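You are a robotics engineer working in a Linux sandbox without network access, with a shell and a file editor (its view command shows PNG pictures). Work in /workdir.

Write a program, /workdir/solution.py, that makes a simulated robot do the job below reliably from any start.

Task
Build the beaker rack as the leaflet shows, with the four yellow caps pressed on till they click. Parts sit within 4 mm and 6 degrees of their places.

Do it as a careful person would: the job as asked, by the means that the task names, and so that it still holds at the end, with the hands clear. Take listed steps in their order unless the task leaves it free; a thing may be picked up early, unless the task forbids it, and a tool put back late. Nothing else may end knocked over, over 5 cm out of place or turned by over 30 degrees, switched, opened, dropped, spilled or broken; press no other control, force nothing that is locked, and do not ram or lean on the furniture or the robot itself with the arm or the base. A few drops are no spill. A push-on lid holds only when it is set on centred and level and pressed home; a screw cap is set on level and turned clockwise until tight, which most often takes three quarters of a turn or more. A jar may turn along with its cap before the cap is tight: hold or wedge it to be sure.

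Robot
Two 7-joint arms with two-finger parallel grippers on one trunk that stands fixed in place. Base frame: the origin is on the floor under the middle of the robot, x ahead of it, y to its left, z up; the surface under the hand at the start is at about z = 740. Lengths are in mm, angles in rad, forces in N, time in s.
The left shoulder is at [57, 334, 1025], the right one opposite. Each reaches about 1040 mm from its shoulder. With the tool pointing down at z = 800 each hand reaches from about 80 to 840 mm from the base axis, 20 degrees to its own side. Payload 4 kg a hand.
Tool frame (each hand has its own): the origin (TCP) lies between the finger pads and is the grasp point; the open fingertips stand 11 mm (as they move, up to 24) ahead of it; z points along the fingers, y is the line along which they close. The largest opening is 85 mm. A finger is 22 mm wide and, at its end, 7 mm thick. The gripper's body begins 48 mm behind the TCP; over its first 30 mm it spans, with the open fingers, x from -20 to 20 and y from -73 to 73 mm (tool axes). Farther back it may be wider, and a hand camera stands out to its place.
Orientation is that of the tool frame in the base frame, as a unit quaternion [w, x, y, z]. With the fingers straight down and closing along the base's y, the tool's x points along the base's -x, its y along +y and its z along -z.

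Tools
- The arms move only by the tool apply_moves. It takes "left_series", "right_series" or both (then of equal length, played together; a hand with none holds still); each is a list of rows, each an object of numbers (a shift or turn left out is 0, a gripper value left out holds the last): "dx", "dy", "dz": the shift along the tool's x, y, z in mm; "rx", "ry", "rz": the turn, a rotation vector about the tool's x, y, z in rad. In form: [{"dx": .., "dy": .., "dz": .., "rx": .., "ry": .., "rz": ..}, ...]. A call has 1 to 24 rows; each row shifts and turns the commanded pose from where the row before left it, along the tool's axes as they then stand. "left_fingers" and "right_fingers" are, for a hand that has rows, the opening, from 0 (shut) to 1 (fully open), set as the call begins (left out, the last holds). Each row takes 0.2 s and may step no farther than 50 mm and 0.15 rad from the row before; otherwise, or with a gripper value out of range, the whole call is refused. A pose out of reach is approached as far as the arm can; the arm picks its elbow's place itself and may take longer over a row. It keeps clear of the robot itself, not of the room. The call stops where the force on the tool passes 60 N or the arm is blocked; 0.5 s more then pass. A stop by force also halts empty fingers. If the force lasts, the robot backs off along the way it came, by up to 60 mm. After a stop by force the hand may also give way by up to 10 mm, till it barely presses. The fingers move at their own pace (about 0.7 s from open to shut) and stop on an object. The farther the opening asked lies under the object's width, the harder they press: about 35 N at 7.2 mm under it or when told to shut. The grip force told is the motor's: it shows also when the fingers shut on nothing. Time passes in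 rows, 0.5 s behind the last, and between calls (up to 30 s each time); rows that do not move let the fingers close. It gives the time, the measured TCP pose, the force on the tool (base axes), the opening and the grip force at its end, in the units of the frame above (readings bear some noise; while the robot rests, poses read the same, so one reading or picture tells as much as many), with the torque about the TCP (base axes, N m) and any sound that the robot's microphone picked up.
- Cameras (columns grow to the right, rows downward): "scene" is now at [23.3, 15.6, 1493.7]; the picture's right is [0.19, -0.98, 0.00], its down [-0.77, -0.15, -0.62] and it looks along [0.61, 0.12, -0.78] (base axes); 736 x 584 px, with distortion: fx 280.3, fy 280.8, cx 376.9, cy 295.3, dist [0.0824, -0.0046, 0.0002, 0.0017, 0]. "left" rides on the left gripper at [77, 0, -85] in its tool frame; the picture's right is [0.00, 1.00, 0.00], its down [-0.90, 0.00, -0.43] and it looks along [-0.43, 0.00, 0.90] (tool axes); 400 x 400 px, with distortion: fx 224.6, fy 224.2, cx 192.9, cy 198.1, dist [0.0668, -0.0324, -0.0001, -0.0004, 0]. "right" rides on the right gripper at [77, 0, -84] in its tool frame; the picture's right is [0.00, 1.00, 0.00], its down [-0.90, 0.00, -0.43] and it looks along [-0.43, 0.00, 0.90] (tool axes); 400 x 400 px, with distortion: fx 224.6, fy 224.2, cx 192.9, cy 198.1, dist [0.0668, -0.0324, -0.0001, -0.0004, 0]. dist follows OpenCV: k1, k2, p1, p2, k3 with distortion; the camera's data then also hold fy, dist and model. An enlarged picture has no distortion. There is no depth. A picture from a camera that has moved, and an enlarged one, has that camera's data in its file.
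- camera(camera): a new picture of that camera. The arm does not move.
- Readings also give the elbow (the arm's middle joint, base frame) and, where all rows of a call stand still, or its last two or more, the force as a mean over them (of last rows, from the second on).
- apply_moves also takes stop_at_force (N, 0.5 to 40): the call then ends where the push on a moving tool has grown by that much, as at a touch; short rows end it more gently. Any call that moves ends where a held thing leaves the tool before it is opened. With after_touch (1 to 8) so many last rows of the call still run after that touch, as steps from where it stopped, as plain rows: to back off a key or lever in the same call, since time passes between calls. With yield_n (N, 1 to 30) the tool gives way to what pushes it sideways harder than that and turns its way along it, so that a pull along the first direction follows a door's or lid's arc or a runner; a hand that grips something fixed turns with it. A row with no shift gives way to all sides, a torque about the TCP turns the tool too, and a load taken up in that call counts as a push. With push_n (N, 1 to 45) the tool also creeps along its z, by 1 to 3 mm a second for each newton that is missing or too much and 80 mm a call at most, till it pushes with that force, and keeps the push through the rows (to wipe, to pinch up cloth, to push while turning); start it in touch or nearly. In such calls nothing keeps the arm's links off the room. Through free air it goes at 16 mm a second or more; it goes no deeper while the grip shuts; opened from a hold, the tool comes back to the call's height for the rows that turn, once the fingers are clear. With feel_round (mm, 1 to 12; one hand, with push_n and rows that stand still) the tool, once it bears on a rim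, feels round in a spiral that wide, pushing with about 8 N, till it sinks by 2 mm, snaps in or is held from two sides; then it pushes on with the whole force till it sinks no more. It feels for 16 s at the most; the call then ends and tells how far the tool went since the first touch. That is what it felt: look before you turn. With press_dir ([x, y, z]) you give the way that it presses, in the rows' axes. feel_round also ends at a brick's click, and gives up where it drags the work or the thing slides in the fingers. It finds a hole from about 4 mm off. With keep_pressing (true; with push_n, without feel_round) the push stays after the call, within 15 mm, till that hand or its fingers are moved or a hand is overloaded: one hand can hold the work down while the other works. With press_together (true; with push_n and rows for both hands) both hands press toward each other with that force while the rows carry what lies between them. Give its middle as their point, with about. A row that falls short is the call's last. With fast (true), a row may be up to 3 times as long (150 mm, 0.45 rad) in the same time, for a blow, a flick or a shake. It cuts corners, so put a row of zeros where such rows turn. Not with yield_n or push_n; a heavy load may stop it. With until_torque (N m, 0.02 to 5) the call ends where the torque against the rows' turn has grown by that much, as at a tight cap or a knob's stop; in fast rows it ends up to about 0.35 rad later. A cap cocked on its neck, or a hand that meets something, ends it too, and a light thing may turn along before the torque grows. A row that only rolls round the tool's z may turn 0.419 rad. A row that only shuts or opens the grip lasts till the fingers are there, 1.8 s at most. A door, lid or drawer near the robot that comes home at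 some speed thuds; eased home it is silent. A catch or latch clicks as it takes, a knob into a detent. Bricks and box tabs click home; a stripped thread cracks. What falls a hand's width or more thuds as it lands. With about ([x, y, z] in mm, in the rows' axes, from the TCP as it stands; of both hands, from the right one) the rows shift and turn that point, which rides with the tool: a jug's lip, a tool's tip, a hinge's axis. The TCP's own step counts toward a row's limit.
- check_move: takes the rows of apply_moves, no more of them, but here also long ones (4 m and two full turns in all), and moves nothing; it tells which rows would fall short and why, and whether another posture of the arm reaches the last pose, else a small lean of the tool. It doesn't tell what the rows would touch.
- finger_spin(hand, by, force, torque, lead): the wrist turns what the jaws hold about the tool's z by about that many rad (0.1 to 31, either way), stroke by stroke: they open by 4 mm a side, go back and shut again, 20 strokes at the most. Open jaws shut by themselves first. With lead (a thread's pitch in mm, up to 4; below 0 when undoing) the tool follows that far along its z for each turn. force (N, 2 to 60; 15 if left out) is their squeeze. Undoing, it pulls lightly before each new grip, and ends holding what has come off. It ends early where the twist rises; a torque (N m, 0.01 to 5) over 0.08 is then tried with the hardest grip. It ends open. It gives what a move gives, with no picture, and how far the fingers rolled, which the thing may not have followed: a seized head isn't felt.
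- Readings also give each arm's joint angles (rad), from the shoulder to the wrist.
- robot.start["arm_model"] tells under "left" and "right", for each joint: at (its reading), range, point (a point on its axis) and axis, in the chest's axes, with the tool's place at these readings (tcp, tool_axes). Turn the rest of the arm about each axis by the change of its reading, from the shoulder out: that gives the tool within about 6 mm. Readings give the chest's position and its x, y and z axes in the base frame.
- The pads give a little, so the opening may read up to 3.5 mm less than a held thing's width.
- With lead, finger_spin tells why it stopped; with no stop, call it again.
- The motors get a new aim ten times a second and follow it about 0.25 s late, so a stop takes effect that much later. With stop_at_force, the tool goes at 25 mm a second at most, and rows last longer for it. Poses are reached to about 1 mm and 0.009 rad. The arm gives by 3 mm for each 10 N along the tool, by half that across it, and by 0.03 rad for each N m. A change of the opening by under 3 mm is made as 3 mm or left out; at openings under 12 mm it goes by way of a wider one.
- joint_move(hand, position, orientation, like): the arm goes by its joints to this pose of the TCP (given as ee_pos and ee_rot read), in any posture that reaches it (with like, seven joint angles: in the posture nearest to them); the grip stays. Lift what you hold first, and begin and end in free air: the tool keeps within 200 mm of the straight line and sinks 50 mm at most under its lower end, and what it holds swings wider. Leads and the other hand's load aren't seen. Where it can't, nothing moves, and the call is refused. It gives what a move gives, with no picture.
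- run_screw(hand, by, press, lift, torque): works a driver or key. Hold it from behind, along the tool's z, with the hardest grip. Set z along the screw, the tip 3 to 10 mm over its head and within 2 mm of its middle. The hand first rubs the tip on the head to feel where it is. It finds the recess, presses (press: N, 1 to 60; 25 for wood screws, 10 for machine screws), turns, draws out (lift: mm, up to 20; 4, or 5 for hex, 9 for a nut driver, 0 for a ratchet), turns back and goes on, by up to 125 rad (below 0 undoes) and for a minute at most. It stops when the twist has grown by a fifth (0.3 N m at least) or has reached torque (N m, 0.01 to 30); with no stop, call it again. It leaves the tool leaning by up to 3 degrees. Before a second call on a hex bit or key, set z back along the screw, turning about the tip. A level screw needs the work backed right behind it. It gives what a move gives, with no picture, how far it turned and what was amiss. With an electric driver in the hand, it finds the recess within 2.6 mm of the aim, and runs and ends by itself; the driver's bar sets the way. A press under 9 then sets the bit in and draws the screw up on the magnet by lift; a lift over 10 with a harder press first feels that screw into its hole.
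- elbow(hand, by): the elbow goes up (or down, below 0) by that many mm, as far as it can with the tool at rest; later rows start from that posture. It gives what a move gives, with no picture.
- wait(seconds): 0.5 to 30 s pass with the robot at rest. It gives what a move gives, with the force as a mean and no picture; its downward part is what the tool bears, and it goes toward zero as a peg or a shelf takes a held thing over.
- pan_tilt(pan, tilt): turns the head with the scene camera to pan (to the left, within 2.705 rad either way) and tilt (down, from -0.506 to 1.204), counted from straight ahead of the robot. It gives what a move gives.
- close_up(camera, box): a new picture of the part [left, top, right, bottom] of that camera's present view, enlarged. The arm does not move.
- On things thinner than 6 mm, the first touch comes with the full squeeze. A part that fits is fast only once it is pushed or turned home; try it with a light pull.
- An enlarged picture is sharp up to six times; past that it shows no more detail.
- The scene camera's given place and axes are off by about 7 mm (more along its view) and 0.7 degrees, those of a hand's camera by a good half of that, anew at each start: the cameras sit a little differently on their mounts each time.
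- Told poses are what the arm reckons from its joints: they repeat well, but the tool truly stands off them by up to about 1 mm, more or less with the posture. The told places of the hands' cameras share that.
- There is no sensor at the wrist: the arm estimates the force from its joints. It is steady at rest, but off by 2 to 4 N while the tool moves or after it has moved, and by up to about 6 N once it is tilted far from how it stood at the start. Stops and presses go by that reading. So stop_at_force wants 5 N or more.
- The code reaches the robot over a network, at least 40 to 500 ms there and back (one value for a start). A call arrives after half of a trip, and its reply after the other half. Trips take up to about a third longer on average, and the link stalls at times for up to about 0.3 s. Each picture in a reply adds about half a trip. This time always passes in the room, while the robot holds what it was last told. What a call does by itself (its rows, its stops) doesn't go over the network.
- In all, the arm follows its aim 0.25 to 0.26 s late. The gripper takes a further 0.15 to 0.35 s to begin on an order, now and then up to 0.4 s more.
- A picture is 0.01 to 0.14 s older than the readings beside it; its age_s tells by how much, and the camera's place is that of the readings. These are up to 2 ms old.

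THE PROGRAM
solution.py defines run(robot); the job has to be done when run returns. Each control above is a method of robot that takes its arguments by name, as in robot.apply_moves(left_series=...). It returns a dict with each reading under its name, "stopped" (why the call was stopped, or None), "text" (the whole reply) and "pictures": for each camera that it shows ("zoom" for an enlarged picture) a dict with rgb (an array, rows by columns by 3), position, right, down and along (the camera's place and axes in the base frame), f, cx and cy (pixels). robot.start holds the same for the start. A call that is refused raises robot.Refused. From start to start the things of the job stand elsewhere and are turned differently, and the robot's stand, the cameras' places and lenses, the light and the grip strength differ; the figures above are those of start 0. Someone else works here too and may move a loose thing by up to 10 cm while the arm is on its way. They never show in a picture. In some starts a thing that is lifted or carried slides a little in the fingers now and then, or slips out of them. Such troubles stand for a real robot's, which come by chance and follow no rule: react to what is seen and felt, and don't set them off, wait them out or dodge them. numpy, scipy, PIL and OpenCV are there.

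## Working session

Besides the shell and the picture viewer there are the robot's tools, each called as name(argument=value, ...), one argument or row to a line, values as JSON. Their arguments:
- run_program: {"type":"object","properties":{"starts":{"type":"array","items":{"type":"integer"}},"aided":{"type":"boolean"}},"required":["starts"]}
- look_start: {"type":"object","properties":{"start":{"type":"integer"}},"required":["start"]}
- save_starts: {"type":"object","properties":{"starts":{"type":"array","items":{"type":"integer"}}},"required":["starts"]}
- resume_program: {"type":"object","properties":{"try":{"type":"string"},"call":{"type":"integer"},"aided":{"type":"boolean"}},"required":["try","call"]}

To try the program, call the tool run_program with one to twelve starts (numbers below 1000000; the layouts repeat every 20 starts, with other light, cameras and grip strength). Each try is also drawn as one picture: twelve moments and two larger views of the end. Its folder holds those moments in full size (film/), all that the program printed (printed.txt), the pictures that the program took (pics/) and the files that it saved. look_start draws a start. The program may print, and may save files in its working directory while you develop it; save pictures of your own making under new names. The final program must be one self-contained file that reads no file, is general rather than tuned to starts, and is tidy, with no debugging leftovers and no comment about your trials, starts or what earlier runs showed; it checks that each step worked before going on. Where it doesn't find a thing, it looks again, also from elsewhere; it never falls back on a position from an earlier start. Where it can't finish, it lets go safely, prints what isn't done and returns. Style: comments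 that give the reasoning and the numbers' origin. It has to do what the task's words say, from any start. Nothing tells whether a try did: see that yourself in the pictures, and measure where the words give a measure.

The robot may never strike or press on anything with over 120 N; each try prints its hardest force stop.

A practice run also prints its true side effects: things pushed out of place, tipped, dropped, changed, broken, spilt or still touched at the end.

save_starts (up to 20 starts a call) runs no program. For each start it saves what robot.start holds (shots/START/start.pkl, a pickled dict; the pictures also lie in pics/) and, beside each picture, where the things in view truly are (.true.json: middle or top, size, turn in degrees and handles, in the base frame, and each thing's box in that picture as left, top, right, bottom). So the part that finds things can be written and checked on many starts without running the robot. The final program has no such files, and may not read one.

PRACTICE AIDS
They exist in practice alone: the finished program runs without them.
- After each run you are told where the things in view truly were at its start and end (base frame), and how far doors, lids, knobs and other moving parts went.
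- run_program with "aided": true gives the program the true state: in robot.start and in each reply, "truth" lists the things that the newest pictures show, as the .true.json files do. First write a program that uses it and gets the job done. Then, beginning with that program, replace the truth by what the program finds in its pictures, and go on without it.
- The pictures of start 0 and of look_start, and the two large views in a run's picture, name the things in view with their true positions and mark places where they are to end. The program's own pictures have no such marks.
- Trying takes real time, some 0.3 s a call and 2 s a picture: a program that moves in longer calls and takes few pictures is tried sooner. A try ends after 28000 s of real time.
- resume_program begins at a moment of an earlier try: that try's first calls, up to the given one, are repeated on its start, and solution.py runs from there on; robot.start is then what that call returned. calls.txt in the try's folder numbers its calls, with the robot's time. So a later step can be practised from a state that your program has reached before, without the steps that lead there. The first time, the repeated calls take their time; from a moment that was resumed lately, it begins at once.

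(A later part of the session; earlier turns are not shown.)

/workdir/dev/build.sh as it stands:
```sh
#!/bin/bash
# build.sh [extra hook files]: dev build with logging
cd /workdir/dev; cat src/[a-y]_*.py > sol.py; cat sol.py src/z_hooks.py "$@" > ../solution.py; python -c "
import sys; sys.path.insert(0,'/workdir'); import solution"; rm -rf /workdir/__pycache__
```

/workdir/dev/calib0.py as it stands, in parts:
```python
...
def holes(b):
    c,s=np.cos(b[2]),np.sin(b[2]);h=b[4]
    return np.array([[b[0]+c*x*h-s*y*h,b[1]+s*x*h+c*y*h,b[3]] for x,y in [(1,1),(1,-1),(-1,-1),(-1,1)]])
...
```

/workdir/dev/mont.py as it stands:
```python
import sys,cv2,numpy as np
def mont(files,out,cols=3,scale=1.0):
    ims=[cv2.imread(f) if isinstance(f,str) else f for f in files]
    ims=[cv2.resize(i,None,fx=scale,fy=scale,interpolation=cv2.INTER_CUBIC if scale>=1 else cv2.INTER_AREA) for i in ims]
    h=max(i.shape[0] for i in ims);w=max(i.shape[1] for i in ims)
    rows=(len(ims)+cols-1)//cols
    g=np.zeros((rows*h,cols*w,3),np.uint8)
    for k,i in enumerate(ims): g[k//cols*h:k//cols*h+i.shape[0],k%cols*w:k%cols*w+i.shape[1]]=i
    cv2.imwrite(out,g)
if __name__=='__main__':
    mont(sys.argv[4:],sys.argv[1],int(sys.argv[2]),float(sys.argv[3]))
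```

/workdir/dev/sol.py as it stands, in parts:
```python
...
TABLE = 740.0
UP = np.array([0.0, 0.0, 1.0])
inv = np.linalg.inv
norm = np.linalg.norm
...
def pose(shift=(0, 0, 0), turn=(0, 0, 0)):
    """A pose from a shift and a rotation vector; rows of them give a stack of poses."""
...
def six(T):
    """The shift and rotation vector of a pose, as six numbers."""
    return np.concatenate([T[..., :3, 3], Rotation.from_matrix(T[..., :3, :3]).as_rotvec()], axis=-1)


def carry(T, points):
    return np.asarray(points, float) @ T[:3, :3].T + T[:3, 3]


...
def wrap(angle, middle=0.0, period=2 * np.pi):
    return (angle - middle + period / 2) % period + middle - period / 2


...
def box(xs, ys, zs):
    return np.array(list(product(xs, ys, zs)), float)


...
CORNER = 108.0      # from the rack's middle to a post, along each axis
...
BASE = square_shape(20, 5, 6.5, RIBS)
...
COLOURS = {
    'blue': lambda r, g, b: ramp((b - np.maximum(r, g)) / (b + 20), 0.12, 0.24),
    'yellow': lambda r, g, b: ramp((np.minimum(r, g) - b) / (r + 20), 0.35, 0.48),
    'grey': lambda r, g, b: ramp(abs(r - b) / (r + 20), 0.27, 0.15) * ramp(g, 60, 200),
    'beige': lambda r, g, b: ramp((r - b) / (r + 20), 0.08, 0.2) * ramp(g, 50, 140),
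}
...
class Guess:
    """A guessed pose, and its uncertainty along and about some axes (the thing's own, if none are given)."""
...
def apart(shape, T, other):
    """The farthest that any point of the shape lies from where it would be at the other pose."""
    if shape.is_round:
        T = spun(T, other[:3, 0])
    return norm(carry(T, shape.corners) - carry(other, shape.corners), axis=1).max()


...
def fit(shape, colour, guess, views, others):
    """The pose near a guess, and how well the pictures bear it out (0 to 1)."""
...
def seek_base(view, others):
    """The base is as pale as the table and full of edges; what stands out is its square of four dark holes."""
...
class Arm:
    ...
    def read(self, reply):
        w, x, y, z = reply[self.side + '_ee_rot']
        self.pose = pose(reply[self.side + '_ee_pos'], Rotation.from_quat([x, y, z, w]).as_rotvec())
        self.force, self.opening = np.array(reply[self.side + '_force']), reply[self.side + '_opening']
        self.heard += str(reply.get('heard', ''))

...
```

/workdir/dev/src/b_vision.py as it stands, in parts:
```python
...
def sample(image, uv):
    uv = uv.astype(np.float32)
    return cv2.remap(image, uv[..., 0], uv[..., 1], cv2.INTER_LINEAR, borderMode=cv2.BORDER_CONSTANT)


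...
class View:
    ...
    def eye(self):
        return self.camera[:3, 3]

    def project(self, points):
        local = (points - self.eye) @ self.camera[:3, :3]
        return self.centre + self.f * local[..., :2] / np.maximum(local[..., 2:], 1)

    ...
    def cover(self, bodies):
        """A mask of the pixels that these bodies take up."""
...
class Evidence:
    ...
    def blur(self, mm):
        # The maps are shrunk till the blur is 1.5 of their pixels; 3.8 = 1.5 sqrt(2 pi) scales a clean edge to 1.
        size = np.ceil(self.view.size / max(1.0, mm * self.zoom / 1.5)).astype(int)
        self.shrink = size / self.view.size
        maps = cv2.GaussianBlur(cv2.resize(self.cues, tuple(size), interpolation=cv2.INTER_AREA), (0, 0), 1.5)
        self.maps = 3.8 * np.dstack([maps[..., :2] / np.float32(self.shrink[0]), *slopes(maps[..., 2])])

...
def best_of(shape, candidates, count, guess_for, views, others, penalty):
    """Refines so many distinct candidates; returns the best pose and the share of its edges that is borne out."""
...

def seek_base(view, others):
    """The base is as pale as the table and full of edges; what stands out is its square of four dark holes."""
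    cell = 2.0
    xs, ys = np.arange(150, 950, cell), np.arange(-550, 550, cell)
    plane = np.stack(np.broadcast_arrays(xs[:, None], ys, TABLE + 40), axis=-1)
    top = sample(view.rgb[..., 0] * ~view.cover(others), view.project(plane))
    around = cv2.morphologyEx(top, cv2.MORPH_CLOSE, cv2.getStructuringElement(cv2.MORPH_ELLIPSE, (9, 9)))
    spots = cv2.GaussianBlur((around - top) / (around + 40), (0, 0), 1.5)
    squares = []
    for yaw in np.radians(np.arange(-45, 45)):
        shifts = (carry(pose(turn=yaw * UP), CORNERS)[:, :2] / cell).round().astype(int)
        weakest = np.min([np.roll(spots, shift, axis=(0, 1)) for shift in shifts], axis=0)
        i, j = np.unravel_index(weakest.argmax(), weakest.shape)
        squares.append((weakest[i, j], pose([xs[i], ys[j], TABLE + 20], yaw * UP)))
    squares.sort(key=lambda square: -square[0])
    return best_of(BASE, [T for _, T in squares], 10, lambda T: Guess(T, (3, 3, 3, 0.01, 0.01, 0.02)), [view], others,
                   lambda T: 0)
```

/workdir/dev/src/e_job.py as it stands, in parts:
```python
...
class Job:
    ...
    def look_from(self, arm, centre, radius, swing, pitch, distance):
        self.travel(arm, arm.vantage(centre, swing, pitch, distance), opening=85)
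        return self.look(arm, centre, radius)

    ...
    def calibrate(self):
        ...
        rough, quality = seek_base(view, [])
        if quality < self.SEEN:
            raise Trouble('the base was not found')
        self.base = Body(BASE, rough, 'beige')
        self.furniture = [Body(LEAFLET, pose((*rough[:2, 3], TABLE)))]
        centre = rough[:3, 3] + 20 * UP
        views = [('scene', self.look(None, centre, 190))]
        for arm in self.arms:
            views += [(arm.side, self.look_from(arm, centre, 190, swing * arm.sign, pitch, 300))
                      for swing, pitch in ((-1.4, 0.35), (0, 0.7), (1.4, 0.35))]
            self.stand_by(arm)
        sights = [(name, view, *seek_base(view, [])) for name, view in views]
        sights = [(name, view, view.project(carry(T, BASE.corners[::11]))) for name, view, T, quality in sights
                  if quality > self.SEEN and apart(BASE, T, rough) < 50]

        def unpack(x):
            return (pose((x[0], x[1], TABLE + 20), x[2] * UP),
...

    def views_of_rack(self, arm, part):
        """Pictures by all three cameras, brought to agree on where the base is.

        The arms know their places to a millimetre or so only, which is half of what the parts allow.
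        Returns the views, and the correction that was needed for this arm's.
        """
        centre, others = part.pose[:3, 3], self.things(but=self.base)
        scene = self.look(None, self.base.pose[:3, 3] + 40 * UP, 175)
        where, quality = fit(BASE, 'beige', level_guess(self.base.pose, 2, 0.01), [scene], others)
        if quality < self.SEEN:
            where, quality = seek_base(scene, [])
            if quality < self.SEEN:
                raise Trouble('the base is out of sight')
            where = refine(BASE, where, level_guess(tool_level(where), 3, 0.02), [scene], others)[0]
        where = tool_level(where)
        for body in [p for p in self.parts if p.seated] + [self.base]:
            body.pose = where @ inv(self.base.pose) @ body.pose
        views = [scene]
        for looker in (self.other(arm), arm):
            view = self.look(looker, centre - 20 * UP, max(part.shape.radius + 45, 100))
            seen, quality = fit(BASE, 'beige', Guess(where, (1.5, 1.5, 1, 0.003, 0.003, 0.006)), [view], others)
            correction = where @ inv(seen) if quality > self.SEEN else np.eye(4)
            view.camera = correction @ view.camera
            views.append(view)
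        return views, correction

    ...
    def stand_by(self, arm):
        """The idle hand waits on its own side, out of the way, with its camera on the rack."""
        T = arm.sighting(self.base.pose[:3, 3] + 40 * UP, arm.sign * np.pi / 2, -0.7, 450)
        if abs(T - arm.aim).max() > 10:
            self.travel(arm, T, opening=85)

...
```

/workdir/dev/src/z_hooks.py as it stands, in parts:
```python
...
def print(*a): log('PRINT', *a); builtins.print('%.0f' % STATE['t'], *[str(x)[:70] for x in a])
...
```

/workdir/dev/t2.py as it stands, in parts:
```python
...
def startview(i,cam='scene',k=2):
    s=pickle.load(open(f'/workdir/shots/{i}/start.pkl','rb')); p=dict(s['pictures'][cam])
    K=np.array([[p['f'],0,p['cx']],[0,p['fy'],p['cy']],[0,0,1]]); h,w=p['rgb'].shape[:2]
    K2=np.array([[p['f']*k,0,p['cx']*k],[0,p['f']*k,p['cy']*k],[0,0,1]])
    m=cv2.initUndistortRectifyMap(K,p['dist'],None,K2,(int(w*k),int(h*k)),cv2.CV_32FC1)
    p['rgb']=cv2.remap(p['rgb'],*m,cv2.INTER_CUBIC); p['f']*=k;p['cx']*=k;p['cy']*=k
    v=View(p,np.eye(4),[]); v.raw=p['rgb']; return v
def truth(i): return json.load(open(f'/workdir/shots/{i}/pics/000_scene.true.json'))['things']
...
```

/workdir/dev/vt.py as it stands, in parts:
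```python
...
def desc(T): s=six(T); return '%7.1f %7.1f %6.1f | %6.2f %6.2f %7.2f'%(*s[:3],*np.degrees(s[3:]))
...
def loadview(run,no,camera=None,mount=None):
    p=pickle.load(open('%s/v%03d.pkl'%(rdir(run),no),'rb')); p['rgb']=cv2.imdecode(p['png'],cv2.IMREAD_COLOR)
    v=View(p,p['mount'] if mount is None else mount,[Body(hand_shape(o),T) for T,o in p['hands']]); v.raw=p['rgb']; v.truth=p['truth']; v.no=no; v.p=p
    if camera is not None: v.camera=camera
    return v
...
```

View /tmp/a.png

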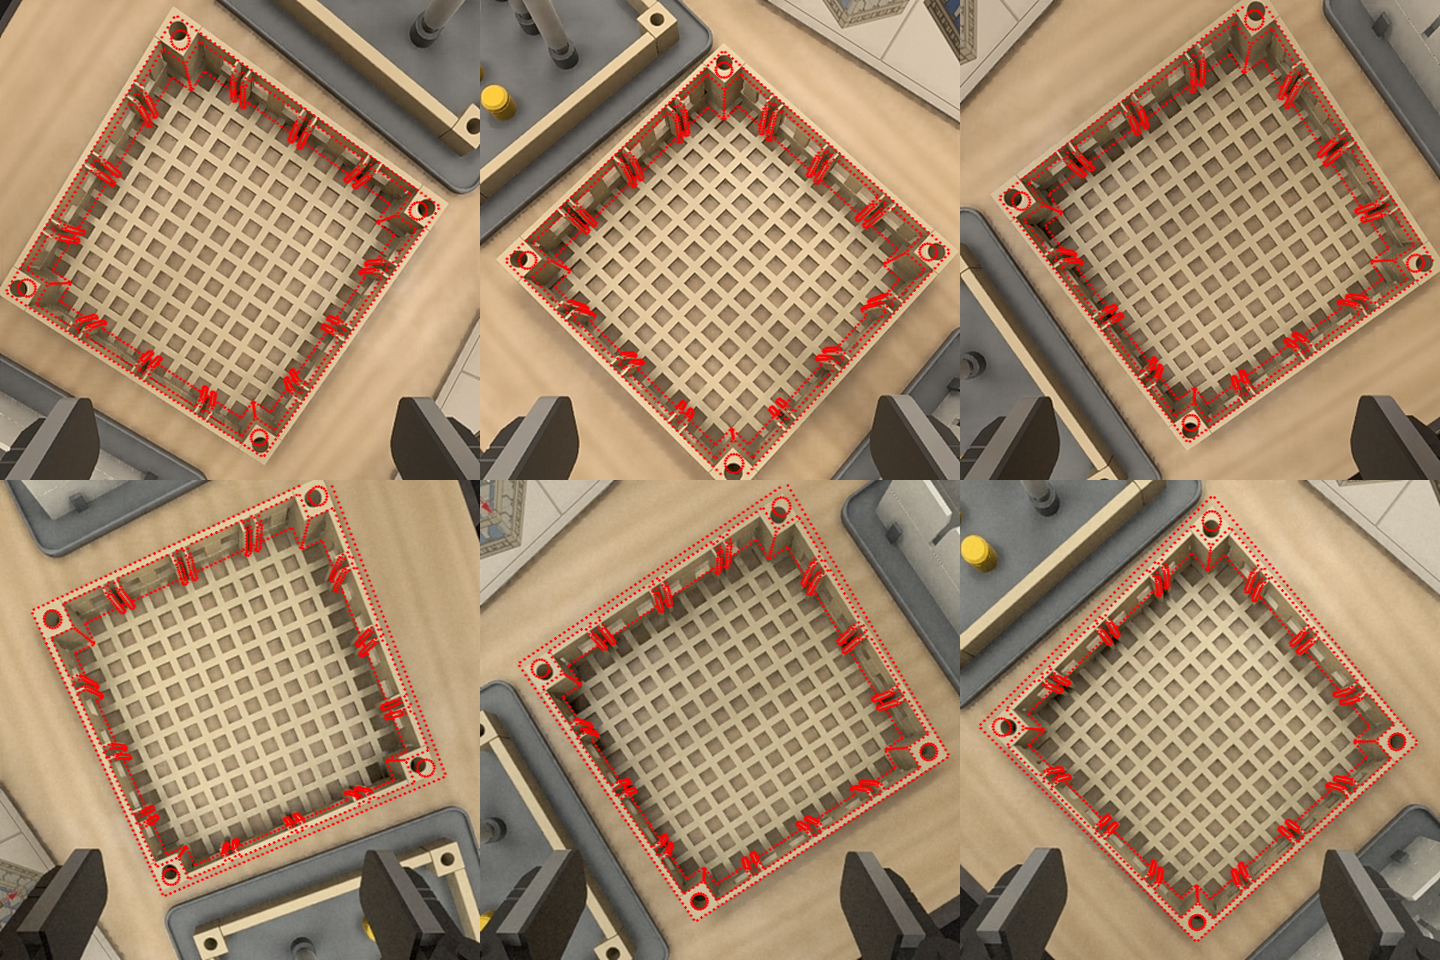

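```bash
cd /workdir/dev && cat > t11.py <<'EOF'
from vt import *
rc=np.load('rc.npy');lc=np.load('lc.npy')
M={'r':pose(rc[:3],rc[3:6]/1000),'l':pose(lc[:3],lc[3:6]/1000)}
print(desc(M['r']),desc(M['l']))
for no,s in zip((6,8,10,13,15,17),'rrrlll'):
    v=loadview('013',no,mount=M[s])
    T,q=seek_base(v,[]); print(no,'good mount',desc(T),'%.2f'%q)
    v=loadview('013',no)
    T,q=seek_base(v,[]); t=time.time()
    ax=v.camera.copy(); ax[:3,3]=T[:3,3]
    T2,q2=fit(BASE,'beige',Guess(T,(3,3,9,.015,.015,.01),ax),[v],[])
    print('   fit wide',desc(v.told@M[s]@inv(v.camera)@T2),'%.2f'%q2,'%.1fs'%(time.time()-t))
EOF
python t11.py; cat calib0.py | head -60
```

```text
   -1.9    -2.0   11.4 |   0.05   0.41    0.46     2.2     3.2   -6.5 |   0.23   0.20   -0.35
6 good mount   462.7    50.3  759.8 |   0.01  -0.07    0.16 0.63
   fit wide   462.7    50.3  759.8 |   0.01  -0.07    0.16 0.63 0.2s
8 good mount   462.4    49.4  759.8 |  -0.12   0.04    0.12 0.65
   fit wide   462.4    49.4  759.8 |  -0.12   0.04    0.13 0.65 0.2s
10 good mount   461.3    49.7  759.6 |   0.01   0.12    0.13 0.64
   fit wide   461.3    49.7  759.6 |  -0.02   0.10    0.14 0.64 0.2s
13 good mount   461.9    51.5  758.7 |   0.21   0.08    0.52 0.63
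   fit wide   461.9    51.5  758.8 |   0.23   0.09    0.52 0.63 0.1s
15 good mount   461.6    51.2  758.9 |   0.11   0.17    0.53 0.63
   fit wide   461.6    51.2  759.0 |   0.22   0.16    0.52 0.63 0.2s
17 good mount   462.2    51.0  759.4 |  -0.02   0.08    0.54 0.63
   fit wide   462.2    50.9  759.4 |   0.03   0.08    0.54 0.63 0.2s
import pickle,numpy as np,cv2,glob
from scipy.optimize import least_squares
from scipy.spatial.transform import Rotation as Rot
np.set_printoptions(suppress=True,precision=2,linewidth=200)
D='runs/005_start0/'
def cam(p,e):
    C=np.stack([p['right'],p['down'],p['along']],1)
    return np.array(p['position'])+C@e[:3], C@Rot.from_rotvec(e[3:6]/1000).as_matrix()
def proj(p,e,X):
    o,C=cam(p,e); q=(X-o)@C
    return np.stack([p['cx']+p['f']*q[...,0]/q[...,2],p['cy']+p['f']*q[...,1]/q[...,2]],-1)
def back(p,e,uv,z):
    o,C=cam(p,e); uv=np.asarray(uv,float); d=np.stack([(uv[...,0]-p['cx'])/p['f'],(uv[...,1]-p['cy'])/p['f'],np.ones(uv.shape[:-1])],-1)@C.T
    return o+d*((z-o[2])/d[...,2])[...,None]
def holes(b):
    c,s=np.cos(b[2]),np.sin(b[2]);h=b[4]
    return np.array([[b[0]+c*x*h-s*y*h,b[1]+s*x*h+c*y*h,b[3]] for x,y in [(1,1),(1,-1),(-1,-1),(-1,1)]])
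if __name__=='__main__':
  for pre in ('rc','lc'):
    obs=[]
    for f in sorted(glob.glob(D+pre+'?.pkl')):
        p=pickle.load(open(f,'rb')); g=p['rgb'].astype(float).mean(2)
        for k,uv in enumerate(proj(p,np.zeros(6),holes([463,50,0.017,780,108]))):
            u,v=np.round(uv).astype(int); r=15
            if min(u,v)<r or max(u,v)>399-r: continue
            w=g[v-r:v+r+1,u-r:u+r+1]; hi=np.percentile(w,70); lo=w.min()
            n,lab,st,ce=cv2.connectedComponentsWithStats((w<0.62*hi).astype(np.uint8))
            c=[i for i in range(1,n) if 40<st[i,4]<260 and st[i,0]>0 and st[i,1]>0 and st[i,0]+st[i,2]<2*r and st[i,1]+st[i,3]<2*r]
            if not c: continue
            i=min(c,key=lambda i:np.hypot(*(ce[i]-r)))
            obs.append((p,k,ce[i]+[u-r,v-r],f))
    def res(x):
        return np.concatenate([proj(p,x[:6],holes(x[6:])[k])-uv for p,k,uv,f in obs])
    r=least_squares(res,np.r_[np.zeros(6),463,50,0.017,780,108],loss='soft_l1',f_scale=0.5)
    print(pre,len(obs),r.x,np.degrees(r.x[8]))
    for o,e in zip(obs,r.fun.reshape(-1,2)): print(o[3][-7:],o[1],e)
    np.save(f'dev/{pre}.npy',r.x)
    p=obs[0][0]; C=np.stack([p['right'],p['down'],p['along']],1); print(p['tR'].T@(p['position']-p['tp']),(p['tR'].T@C).round(4).tolist())
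```

```bash
cd /workdir/dev && cat > t11.py <<'EOF'
from vt import *
rc=np.load('rc.npy');lc=np.load('lc.npy')
M={'r':pose(rc[:3],rc[3:6]/1000),'l':pose(lc[:3],lc[3:6]/1000)}
rng=np.random.default_rng(1); A=[];B=[]
for no,s in list(zip((6,8,10,13,15,17),'rrrlll'))*8:
    v=loadview('013',no,mount=M[s]); G,q=seek_base(v,[]); good=v.camera.copy()
    e=rng.normal(size=6)*[4,4,9,.008,.008,.008]
    v.camera=good@pose(e[:3],e[3:])
    def err(T): return apart(BASE,good@inv(v.camera)@T,G)
    T,q=seek_base(v,[])
    ax=v.camera.copy(); ax[:3,3]=T[:3,3]
    T2,q2=fit(BASE,'beige',Guess(T,(3,3,9,.015,.015,.01),ax),[v],[])
    rough=pose(rng.normal(size=3)*[8,8,0])@G@pose(turn=rng.normal()*0.01*UP)
    T3,q3=fit(BASE,'beige',Guess(rough,(10,10,9,.015,.015,.015),ax),[v],[])
    if err(T2)>1 or err(T3)>1: print(no,e[:3],'seek %.1f q%.2f'%(err(T),q),'fit %.1f q%.2f'%(err(T2),q2),'direct %.1f q%.2f'%(err(T3),q3))
EOF
python t11.py
```

```text
8 [ 0.11  2.19 -6.63] seek 8.4 q0.50 fit 0.1 q0.65 direct 9.8 q0.48
10 [  3.1    0.77 -14.68] seek 26.5 q0.23 fit 29.2 q0.24 direct 0.1 q0.63
6 [  6.1  -6.1 -22.2] seek 29.3 q0.24 fit 0.1 q0.63 direct 34.5 q0.33
6 [ 1.97  0.64 -8.39] seek 12.9 q0.39 fit 0.0 q0.63 direct 7.6 q0.44
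8 [-1.84  4.91  8.66] seek 70.7 q0.14 fit 66.0 q0.17 direct 0.0 q0.65
6 [ 0.38 -0.71  1.82] seek 0.1 q0.63 fit 0.0 q0.63 direct 11.2 q0.44
8 [-1.36 -0.24  2.21] seek 0.0 q0.65 fit 0.0 q0.65 direct 9.9 q0.49
10 [ -3.45   2.48 -15.84] seek 24.7 q0.24 fit 25.0 q0.24 direct 0.1 q0.63
13 [ -2.5    1.33 -22.12] seek 71.7 q0.24 fit 57.4 q0.30 direct 0.1 q0.63
8 [-1.2   5.75 -5.69] seek 0.0 q0.65 fit 0.0 q0.65 direct 7.2 q0.53
17 [-0.02 -6.74  7.59] seek 11.2 q0.36 fit 0.1 q0.63 direct 12.5 q0.47
6 [-0.56  0.23 -1.82] seek 0.0 q0.63 fit 0.0 q0.63 direct 2.3 q0.54
8 [ 5.92 -2.02 15.69] seek 105.1 q0.15 fit 106.1 q0.15 direct 6.8 q0.54
15 [ 7.07  0.32 14.47] seek 107.5 q0.14 fit 108.0 q0.15 direct 8.6 q0.44
```

```bash
cd /workdir/dev && python - <<'EOF'
s=open('src/b_vision.py').read()
i=s.index('def seek_base')
s=s[:i]+'''def seek_base(view, others):
    """The base is as pale as the table and full of edges; what stands out is its square of four dark holes."""
    cell, origin = 2.0, np.array([150, -550, TABLE + 40])
    plane = origin + cell * np.indices((400, 550, 1)).reshape(3, 400, 550).transpose(1, 2, 0)
    top = sample(view.rgb[..., 0] * ~view.cover(others), view.project(plane))
    around = cv2.morphologyEx(top, cv2.MORPH_CLOSE, cv2.getStructuringElement(cv2.MORPH_ELLIPSE, (9, 9)))
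    spots = cv2.GaussianBlur((around - top) / (around + 40), (0, 0), 1.5)
    near = cv2.dilate(spots, np.ones((3, 3), np.uint8))
    peaks = np.argwhere(spots == near)
    peaks = peaks[np.argsort(-spots[tuple(peaks.T)])[:400]]
    # Two peaks make one side. A camera that is nearer or farther than told scales it by a few per cent.
    sides = peaks[:, None] - peaks
    scales = norm(sides, axis=2) * cell / (2 * CORNER)
    ends, starts = np.nonzero((abs(scales - 1) < 0.09) & (sides[..., 0] > abs(sides[..., 1])))
    sides, scales = sides[ends, starts], scales[ends, starts]
    corners = peaks[starts] + np.stack([0 * sides, sides, sides @ [[0, 1], [-1, 0]], sides @ [[1, 1], [-1, 1]]])
    weakest = sample(near, corners[..., ::-1]).min(axis=0)
    centres = view.eye + (origin + cell * corners.mean(axis=0) @ np.eye(2, 3) - view.eye) / scales[:, None]
    squares = pose(centres - 20 * UP, np.arctan2(sides[:, 1:], sides[:, :1]) * UP)[np.argsort(-weakest)]
    return best_of(BASE, squares, 6, lambda T: Guess(T, (3, 3, 3, 0.015, 0.015, 0.02)), [view], others, lambda T: 0)
'''
open('src/b_vision.py','w').write(s)
EOF
cat > t11.py <<'EOF'
from vt import *
rc=np.load('rc.npy');lc=np.load('lc.npy')
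M={'r':pose(rc[:3],rc[3:6]/1000),'l':pose(lc[:3],lc[3:6]/1000)}
rng=np.random.default_rng(1); A=[];B=[]
for no,s in list(zip((6,8,10,13,15,17),'rrrlll'))*12:
    v=loadview('013',no,mount=M[s]); G,q=seek_base(v,[]); good=v.camera.copy()
    e=rng.normal(size=6)*[4,4,9,.008,.008,.008]
    v.camera=good@pose(e[:3],e[3:])
    def err(T): return apart(BASE,good@inv(v.camera)@T,G)
    t=time.time();T,q2=seek_base(v,[])
    A.append((q,q2,time.time()-t))
    if err(T)>1: print(no,e[:3],'seek %.1f q%.2f'%(err(T),q2))
print(np.min(A,0),np.mean(A,0))
EOF
python t11.py; cat t4.py; cat t2.py
```

```text
8 [ 1.78 -0.92 -7.76] seek 7.6 q0.45
[0.63 0.45 0.15] [0.64 0.63 0.18]
from t2 import *
def strewn(n,xs,ys,z,yaw):
    return pose(np.c_[RNG.uniform(*xs,n),RNG.uniform(*ys,n),np.full(n,z)],RNG.uniform(-yaw,yaw,n)[:,None]*UP)
PLAIN=square_shape(20,5,6.5); L=(20,20,.3,.002,.002,.2)
for i in range(20):
    v=startview(i,k=1.5); tr=truth(i); t=time.time()
    F,qf=seek(FRAME,'beige',strewn(20000,(330,780),(-300,600),754,.8),L,[v],[])
    B,qb=seek_base(v,[Body(FRAME,F)])
    D,qd=seek(BLUE_TRIO,'blue',strewn(15000,(330,780),(-650,0),772,.8),L,[v],[])
    e=lambda T,k:np.r_[T[:2,3]-tr[k]['centre'][:2],wrap(np.degrees(six(T)[5])-tr[k]['yaw'],0,90)].round(0)
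    print(i,e(F,7),round(qf,2),e(B,0),round(qb,2),e(D,4),round(qd,2),round(time.time()-t,1))
from vt import *
def startview(i,cam='scene',k=2):
    s=pickle.load(open(f'/workdir/shots/{i}/start.pkl','rb')); p=dict(s['pictures'][cam])
    K=np.array([[p['f'],0,p['cx']],[0,p['fy'],p['cy']],[0,0,1]]); h,w=p['rgb'].shape[:2]
    K2=np.array([[p['f']*k,0,p['cx']*k],[0,p['f']*k,p['cy']*k],[0,0,1]])
    m=cv2.initUndistortRectifyMap(K,p['dist'],None,K2,(int(w*k),int(h*k)),cv2.CV_32FC1)
    p['rgb']=cv2.remap(p['rgb'],*m,cv2.INTER_CUBIC); p['f']*=k;p['cx']*=k;p['cy']*=k
    v=View(p,np.eye(4),[]); v.raw=p['rgb']; return v
def truth(i): return json.load(open(f'/workdir/shots/{i}/pics/000_scene.true.json'))['things']
def ortho(v,O,ax,ay,rng,ppm):
    u=np.arange(rng[0],rng[1],1/ppm); w=np.arange(rng[3],rng[2],-1/ppm)
    X=np.array(O,float)+u[None,:,None]*np.array(ax,float)+w[:,None,None]*np.array(ay,float)
    return sample(np.ascontiguousarray(v.raw[:,:,::-1]),v.project(X))
if __name__=='__main__':
    ims=[]
    for i in range(20):
        v=startview(i); c=truth(i)[0]['centre']
        im=ortho(v,[c[0],c[1],740],[0,-1,0],[1,0,0],(-520,520,-330,330),0.38)
        for x,col in ((170,RED),(-250,GRN)): y=int((330-x)*0.38); cv2.line(im,(0,y),(400,y),col,1)
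        cv2.putText(im,f'{i} {c[0]:.0f} {c[1]:.0f}',(5,240),0,0.5,(0,255,255),1); ims.append(im)
    mont(ims,'m.png',4)
```

```bash
cd /workdir/dev && cat > t12.py <<'EOF'
from t2 import *
out=[]
for i in range(20):
    v=startview(i,k=1.0); tr=truth(i)
    B,qb=seek_base(v,[])
    v=startview(i,k=1.5); B2,qb2=seek_base(v,[])
    e=lambda T,k:np.r_[T[:3,3]-tr[k]['centre'],wrap(np.degrees(six(T)[5])-tr[k]['yaw'],0,90)].round(0)
    print(i,e(B,0),round(qb,2),e(B2,0),round(qb2,2))
EOF
python t12.py
```

```text
0 [ 3. 16. -2. -0.] 0.51 [ 5. 16. -3. -0.] 0.56
1 [  3. 311. -15.   4.] 0.52 [11. -3.  5. -0.] 0.55
2 [-39. 301. -13. -10.] 0.35 [-4. 12.  2.  0.] 0.52
3 [-4. 11. 15.  0.] 0.5 [7. 9. 1. 0.] 0.6
4 [-13.  -3.  -1.  -0.] 0.51 [-10.  -3.  -2.  -0.] 0.51
5 [-7. -2.  3.  0.] 0.55 [-4. -2.  3.  0.] 0.6
6 [-29. 324.   2.   1.] 0.48 [-12.   8.  17.  -0.] 0.5
7 [-3. 11.  5.  1.] 0.51 [-2. 11.  6.  1.] 0.54
8 [ 7.  1. -4. -0.] 0.52 [ 4.  2.  3. -0.] 0.58
9 [-6.  6. 18.  0.] 0.55 [-5.  5. 18.  0.] 0.59
10 [7. 4. 6. 1.] 0.51 [11.  4.  5.  1.] 0.54
11 [-4. -2.  9.  0.] 0.55 [ 0. -2.  6.  0.] 0.59
12 [-9. -4.  4. -1.] 0.51 [-5. -4.  3. -1.] 0.53
13 [12.  1. 12. -0.] 0.55 [14.  1. 13.  0.] 0.61
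14 [-4. -0. -7.  1.] 0.53 [-2. -0. -7.  1.] 0.58
15 [ -7. 296.  -4.  -4.] 0.5 [-9.  0.  5. -0.] 0.54
16 [  7. 321.  -3.   3.] 0.5 [ 7. 18.  5.  1.] 0.56
17 [  4.  -0. -12.   1.] 0.58 [  6.  -0. -11.   0.] 0.62
18 [ 9. 15.  1. -0.] 0.56 [11. 15.  0. -0.] 0.59
19 [-4. -8. 16.  0.] 0.48 [ 5. -9.  9.  0.] 0.51
```

```bash
cd /workdir/dev && cat > t13.py <<'EOF'
from t2 import *
for i in range(20):
    v=startview(i,k=1.0); tr=truth(i); o=[]
    for k in (0,7):
        c=np.array(tr[k]['centre']); P=np.stack(np.broadcast_arrays(c[0]+np.arange(-80,80,2.)[:,None],c[1]+np.arange(-80,80,2.),780),-1)
        im=sample(v.rgb,v.project(P)); o+=[COLOURS['beige'](*im.transpose(2,0,1)).mean(),im[...,0].mean()]
    print(i,np.array(o))
EOF
python t13.py | paste - -
```

```text
0 [  0.97 185.85   0.14 111.21]	1 [  1.   208.86   0.1  134.91]
2 [  0.96 188.21   0.16 122.85]	3 [  0.99 206.94   0.14 133.8 ]
4 [  0.95 194.12   0.13 127.76]	5 [  0.93 197.4    0.48 130.35]
6 [  0.98 195.21   0.13 127.09]	7 [  0.97 188.1    0.13 133.68]
8 [  0.97 181.59   0.14 118.4 ]	9 [  0.99 205.88   0.32 136.05]
10 [  1.   212.35   0.19 139.16]	11 [  0.94 207.81   0.12 149.11]
12 [  0.98 210.49   0.15 136.95]	13 [  0.99 192.84   0.11 127.42]
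14 [  0.92 169.69   0.13 114.67]	15 [  0.98 210.2    0.2  144.25]
16 [  0.66 177.54   0.08 121.05]	17 [  0.89 167.89   0.1  116.48]
18 [  0.99 190.41   0.13 120.03]	19 [  0.97 177.34   0.1  116.35]
```

```bash
cd /workdir/dev && python - <<'EOF'
s=open('src/b_vision.py').read()
s=s.replace("""    top = sample(view.rgb[..., 0] * ~view.cover(others), view.project(plane))
""","""    top, green, blue = sample(view.rgb, view.project(plane)).transpose(2, 0, 1)
""")
s=s.replace("""    weakest = sample(near, corners[..., ::-1]).min(axis=0)
""","""    # The frame has the same four holes, but the dark tray shows between them.
    pale = sample(cv2.blur(COLOURS['beige'](top, green, blue), (80, 80)), corners.mean(axis=0, keepdims=True)[..., ::-1])[0]
    merit = sample(near, corners[..., ::-1]).min(axis=0) * pale ** 2
""")
s=s.replace("""* UP)[np.argsort(-weakest)]
    return best_of(BASE, squares, 6,""","""* UP)
    best = np.argsort(-merit)[:(merit >= 0.6 * merit.max()).sum()]
    return best_of(BASE, squares[best], 6,""")
open('src/b_vision.py','w').write(s)
EOF
python t12.py | paste - -; python t11.py
```

```text
0 [ 3. 16. -2. -0.] 0.51 [ 5. 16. -3. -0.] 0.56	1 [ 9. -3.  5. -0.] 0.51 [11. -3.  5. -0.] 0.55
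2 [-0. 12. -6.  0.] 0.56 [-4. 12.  2.  0.] 0.52	3 [-4. 11. 15.  0.] 0.5 [7. 9. 1. 0.] 0.6
4 [-13.  -3.  -1.  -0.] 0.51 [-10.  -3.  -2.  -0.] 0.51	5 [-7. -2.  3.  0.] 0.55 [-4. -2.  3.  0.] 0.6
6 [-13.   7.  12.  -0.] 0.48 [-12.   8.  17.  -0.] 0.5	7 [-3. 11.  5.  1.] 0.51 [-2. 11.  6.  1.] 0.54
8 [ 7.  1. -4. -0.] 0.52 [ 4.  2.  3. -0.] 0.58	9 [-6.  6. 18.  0.] 0.55 [-5.  5. 18.  0.] 0.59
10 [7. 4. 6. 1.] 0.51 [11.  4.  5.  1.] 0.54	11 [-4. -2.  9.  0.] 0.55 [ 0. -2.  6.  0.] 0.59
12 [-9. -4.  4. -1.] 0.51 [-5. -4.  3. -1.] 0.53	13 [12.  1. 12. -0.] 0.55 [14.  1. 13.  0.] 0.61
14 [-4. -0. -7.  1.] 0.53 [-2. -0. -7.  1.] 0.58	15 [-10.  -0.   4.  -0.] 0.5 [-9.  0.  5. -0.] 0.54
16 [ 5. 19.  5.  1.] 0.5 [ 7. 18.  5.  1.] 0.56	17 [  4.  -0. -12.   1.] 0.58 [  6.  -0. -11.   0.] 0.62
18 [ 9. 15.  1. -0.] 0.56 [11. 15.  0. -0.] 0.59	19 [-4. -8. 16.  0.] 0.48 [ 5. -9.  9.  0.] 0.51
8 [ 1.78 -0.92 -7.76] seek 7.6 q0.45
[0.63 0.45 0.04] [0.64 0.63 0.05]
```

```bash
cd /workdir/dev && python - <<'EOF'
s=open('src/e_job.py').read()
i=s.index("            views += [(arm.side, self.look_from(arm, centre, 190"); j=s.index("    def views_of_rack")
s=s[:i]+'''            views += [(arm.side, self.look_from(arm, centre, 200, swing * arm.sign, pitch, 340))
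                      for swing, pitch in ((-1.4, 0.35), (0, 0.7), (1.4, 0.35))]
            self.stand_by(arm)

        def unpack(x):
            return (pose((x[0], x[1], TABLE + 20), x[2] * UP),
                    {name: pose(m[:3], m[3:]) for name, m in zip(self.mounts, x[3:].reshape(3, 6))})

        def misfit(x, sights):
            base, mounts = unpack(x)
            errors = [x[3:] / np.tile([5, 5, 8, 0.01, 0.01, 0.01], 3)]      # how far off the mounts are said to be
            for name, view in views:
                view.camera = view.told @ mounts[name]
                if view in sights:
                    errors.append((view.project(carry(base, marks)) - sights[view]).ravel())
            return np.concatenate(errors)

        # The second round puts right a view in which the first has settled on the wrong edges.
        marks, x = box((-120, 120), (-120, 120), (-15, 20)), np.r_[six(rough)[[0, 1, 5]], np.zeros(18)]
        fits = [seek_base(view, []) for _, view in views]
        for _ in range(2):
            sights = {view: view.project(carry(T, marks)) for (_, view), (T, quality) in zip(views, fits)
                      if quality > self.SEEN and apart(BASE, T, rough) < 60}
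            x = least_squares(misfit, x, args=(sights,), x_scale='jac', loss='soft_l1').x
            self.base.pose, self.mounts = unpack(x)
            fits = [fit(BASE, 'beige', Guess(self.base.pose, (2, 2, 2, 0.01, 0.01, 0.01)), [view], []) for _, view in views]

'''+s[j:]
open('src/e_job.py','w').write(s)
EOF
./build.sh
```

```text
(no output)
```

run_program(
  starts=[0],
  aided=true,
)

```text
start 0: the program ran to its end; ended at 375 s after 185 calls; force stops 0; side effects: none; picture: runs/014_start0/film.png
truly, at the start (base frame, mm): rack base middle [463.0, 50.0, 760.0], turned -89.0 degrees; lower divider middle [433.0, -153.0, 772.0], turned 3.0 degrees; upper divider middle [438.0, -255.0, 772.0], turned 3.0 degrees; lower divider middle [435.0, -187.0, 772.0], turned 3.0 degrees; upper divider middle [440.0, -289.0, 772.0], turned 3.0 degrees; lower divider middle [437.0, -221.0, 772.0], turned 3.0 degrees; upper divider middle [441.0, -323.0, 772.0], turned 3.0 degrees; top frame middle [465.0, 348.0, 754.0], turned -93.0 degrees; corner post middle [503.0, 413.0, 792.0], turned -93.0 degrees; corner post middle [501.0, 369.0, 792.0], turned -93.0 degrees; corner post middle [499.0, 325.0, 792.0], turned -93.0 degrees; corner post middle [497.0, 281.0, 792.0], turned -93.0 degrees; post cap middle [433.0, 416.0, 752.0], turned 87.0 degrees; post cap middle [431.0, 372.0, 752.0], turned 87.0 degrees; post cap middle [429.0, 328.0, 752.0], turned 87.0 degrees; post cap middle [427.0, 284.0, 752.0], turned 87.0 degrees
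truly, at the end (base frame, mm): rack base middle [463.0, 50.0, 760.0], turned -89.0 degrees; lower divider middle [520.0, 51.0, 773.0], turned 91.0 degrees; upper divider middle [463.0, 108.0, 773.0], turned 1.0 degrees; lower divider middle [463.0, 51.0, 773.0], turned 91.0 degrees; upper divider middle [464.0, 50.0, 773.0], turned 0.0 degrees; lower divider middle [406.0, 50.0, 773.0], turned 90.0 degrees; upper divider middle [463.0, -6.0, 773.0], turned 1.0 degrees; top frame middle [465.0, 348.0, 754.0], turned -93.0 degrees; corner post middle [572.0, -57.0, 808.0], turned -105.0 degrees; corner post middle [356.0, -59.0, 808.0], turned -111.0 degrees; corner post middle [499.0, 325.0, 792.0], turned -93.0 degrees; corner post middle [497.0, 281.0, 792.0], turned -93.0 degrees; post cap middle [433.0, 416.0, 752.0], turned 87.0 degrees; post cap middle [431.0, 372.0, 752.0], turned 87.0 degrees; post cap middle [429.0, 328.0, 752.0], turned 87.0 degrees; post cap middle [427.0, 284.0, 752.0], turned 87.0 degrees
284 post: the base is out of sight
373 post: out of reach
10, in run
    Job(robot).build()
    ~~~~~~~~~~~~~~~~^^
  File "solution.py", line 1082, in build
    self.let_go(arm, min(85, arm.opening + 14))
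    ~~~~~~~~~~~^^^^^^^^^^^^^^^^^^^^^^^^^^^^^^^^
  File "solution.py", line 1001, in let_go
    arm.move(backed_off(arm.aim, 20), backed_off(arm.aim, 70), step=20)
    ~~~~~~~~^^^^^^^^^^^^^^^^^^^^^^^^^^^^^^^^^^^^^^^^^^^^^^^^^^^^^^^^^^^
  File "solution.py", line 636, in move
    raise Trouble(stopped or 'out of reach')
<run_path>.Trouble: out of reach
```

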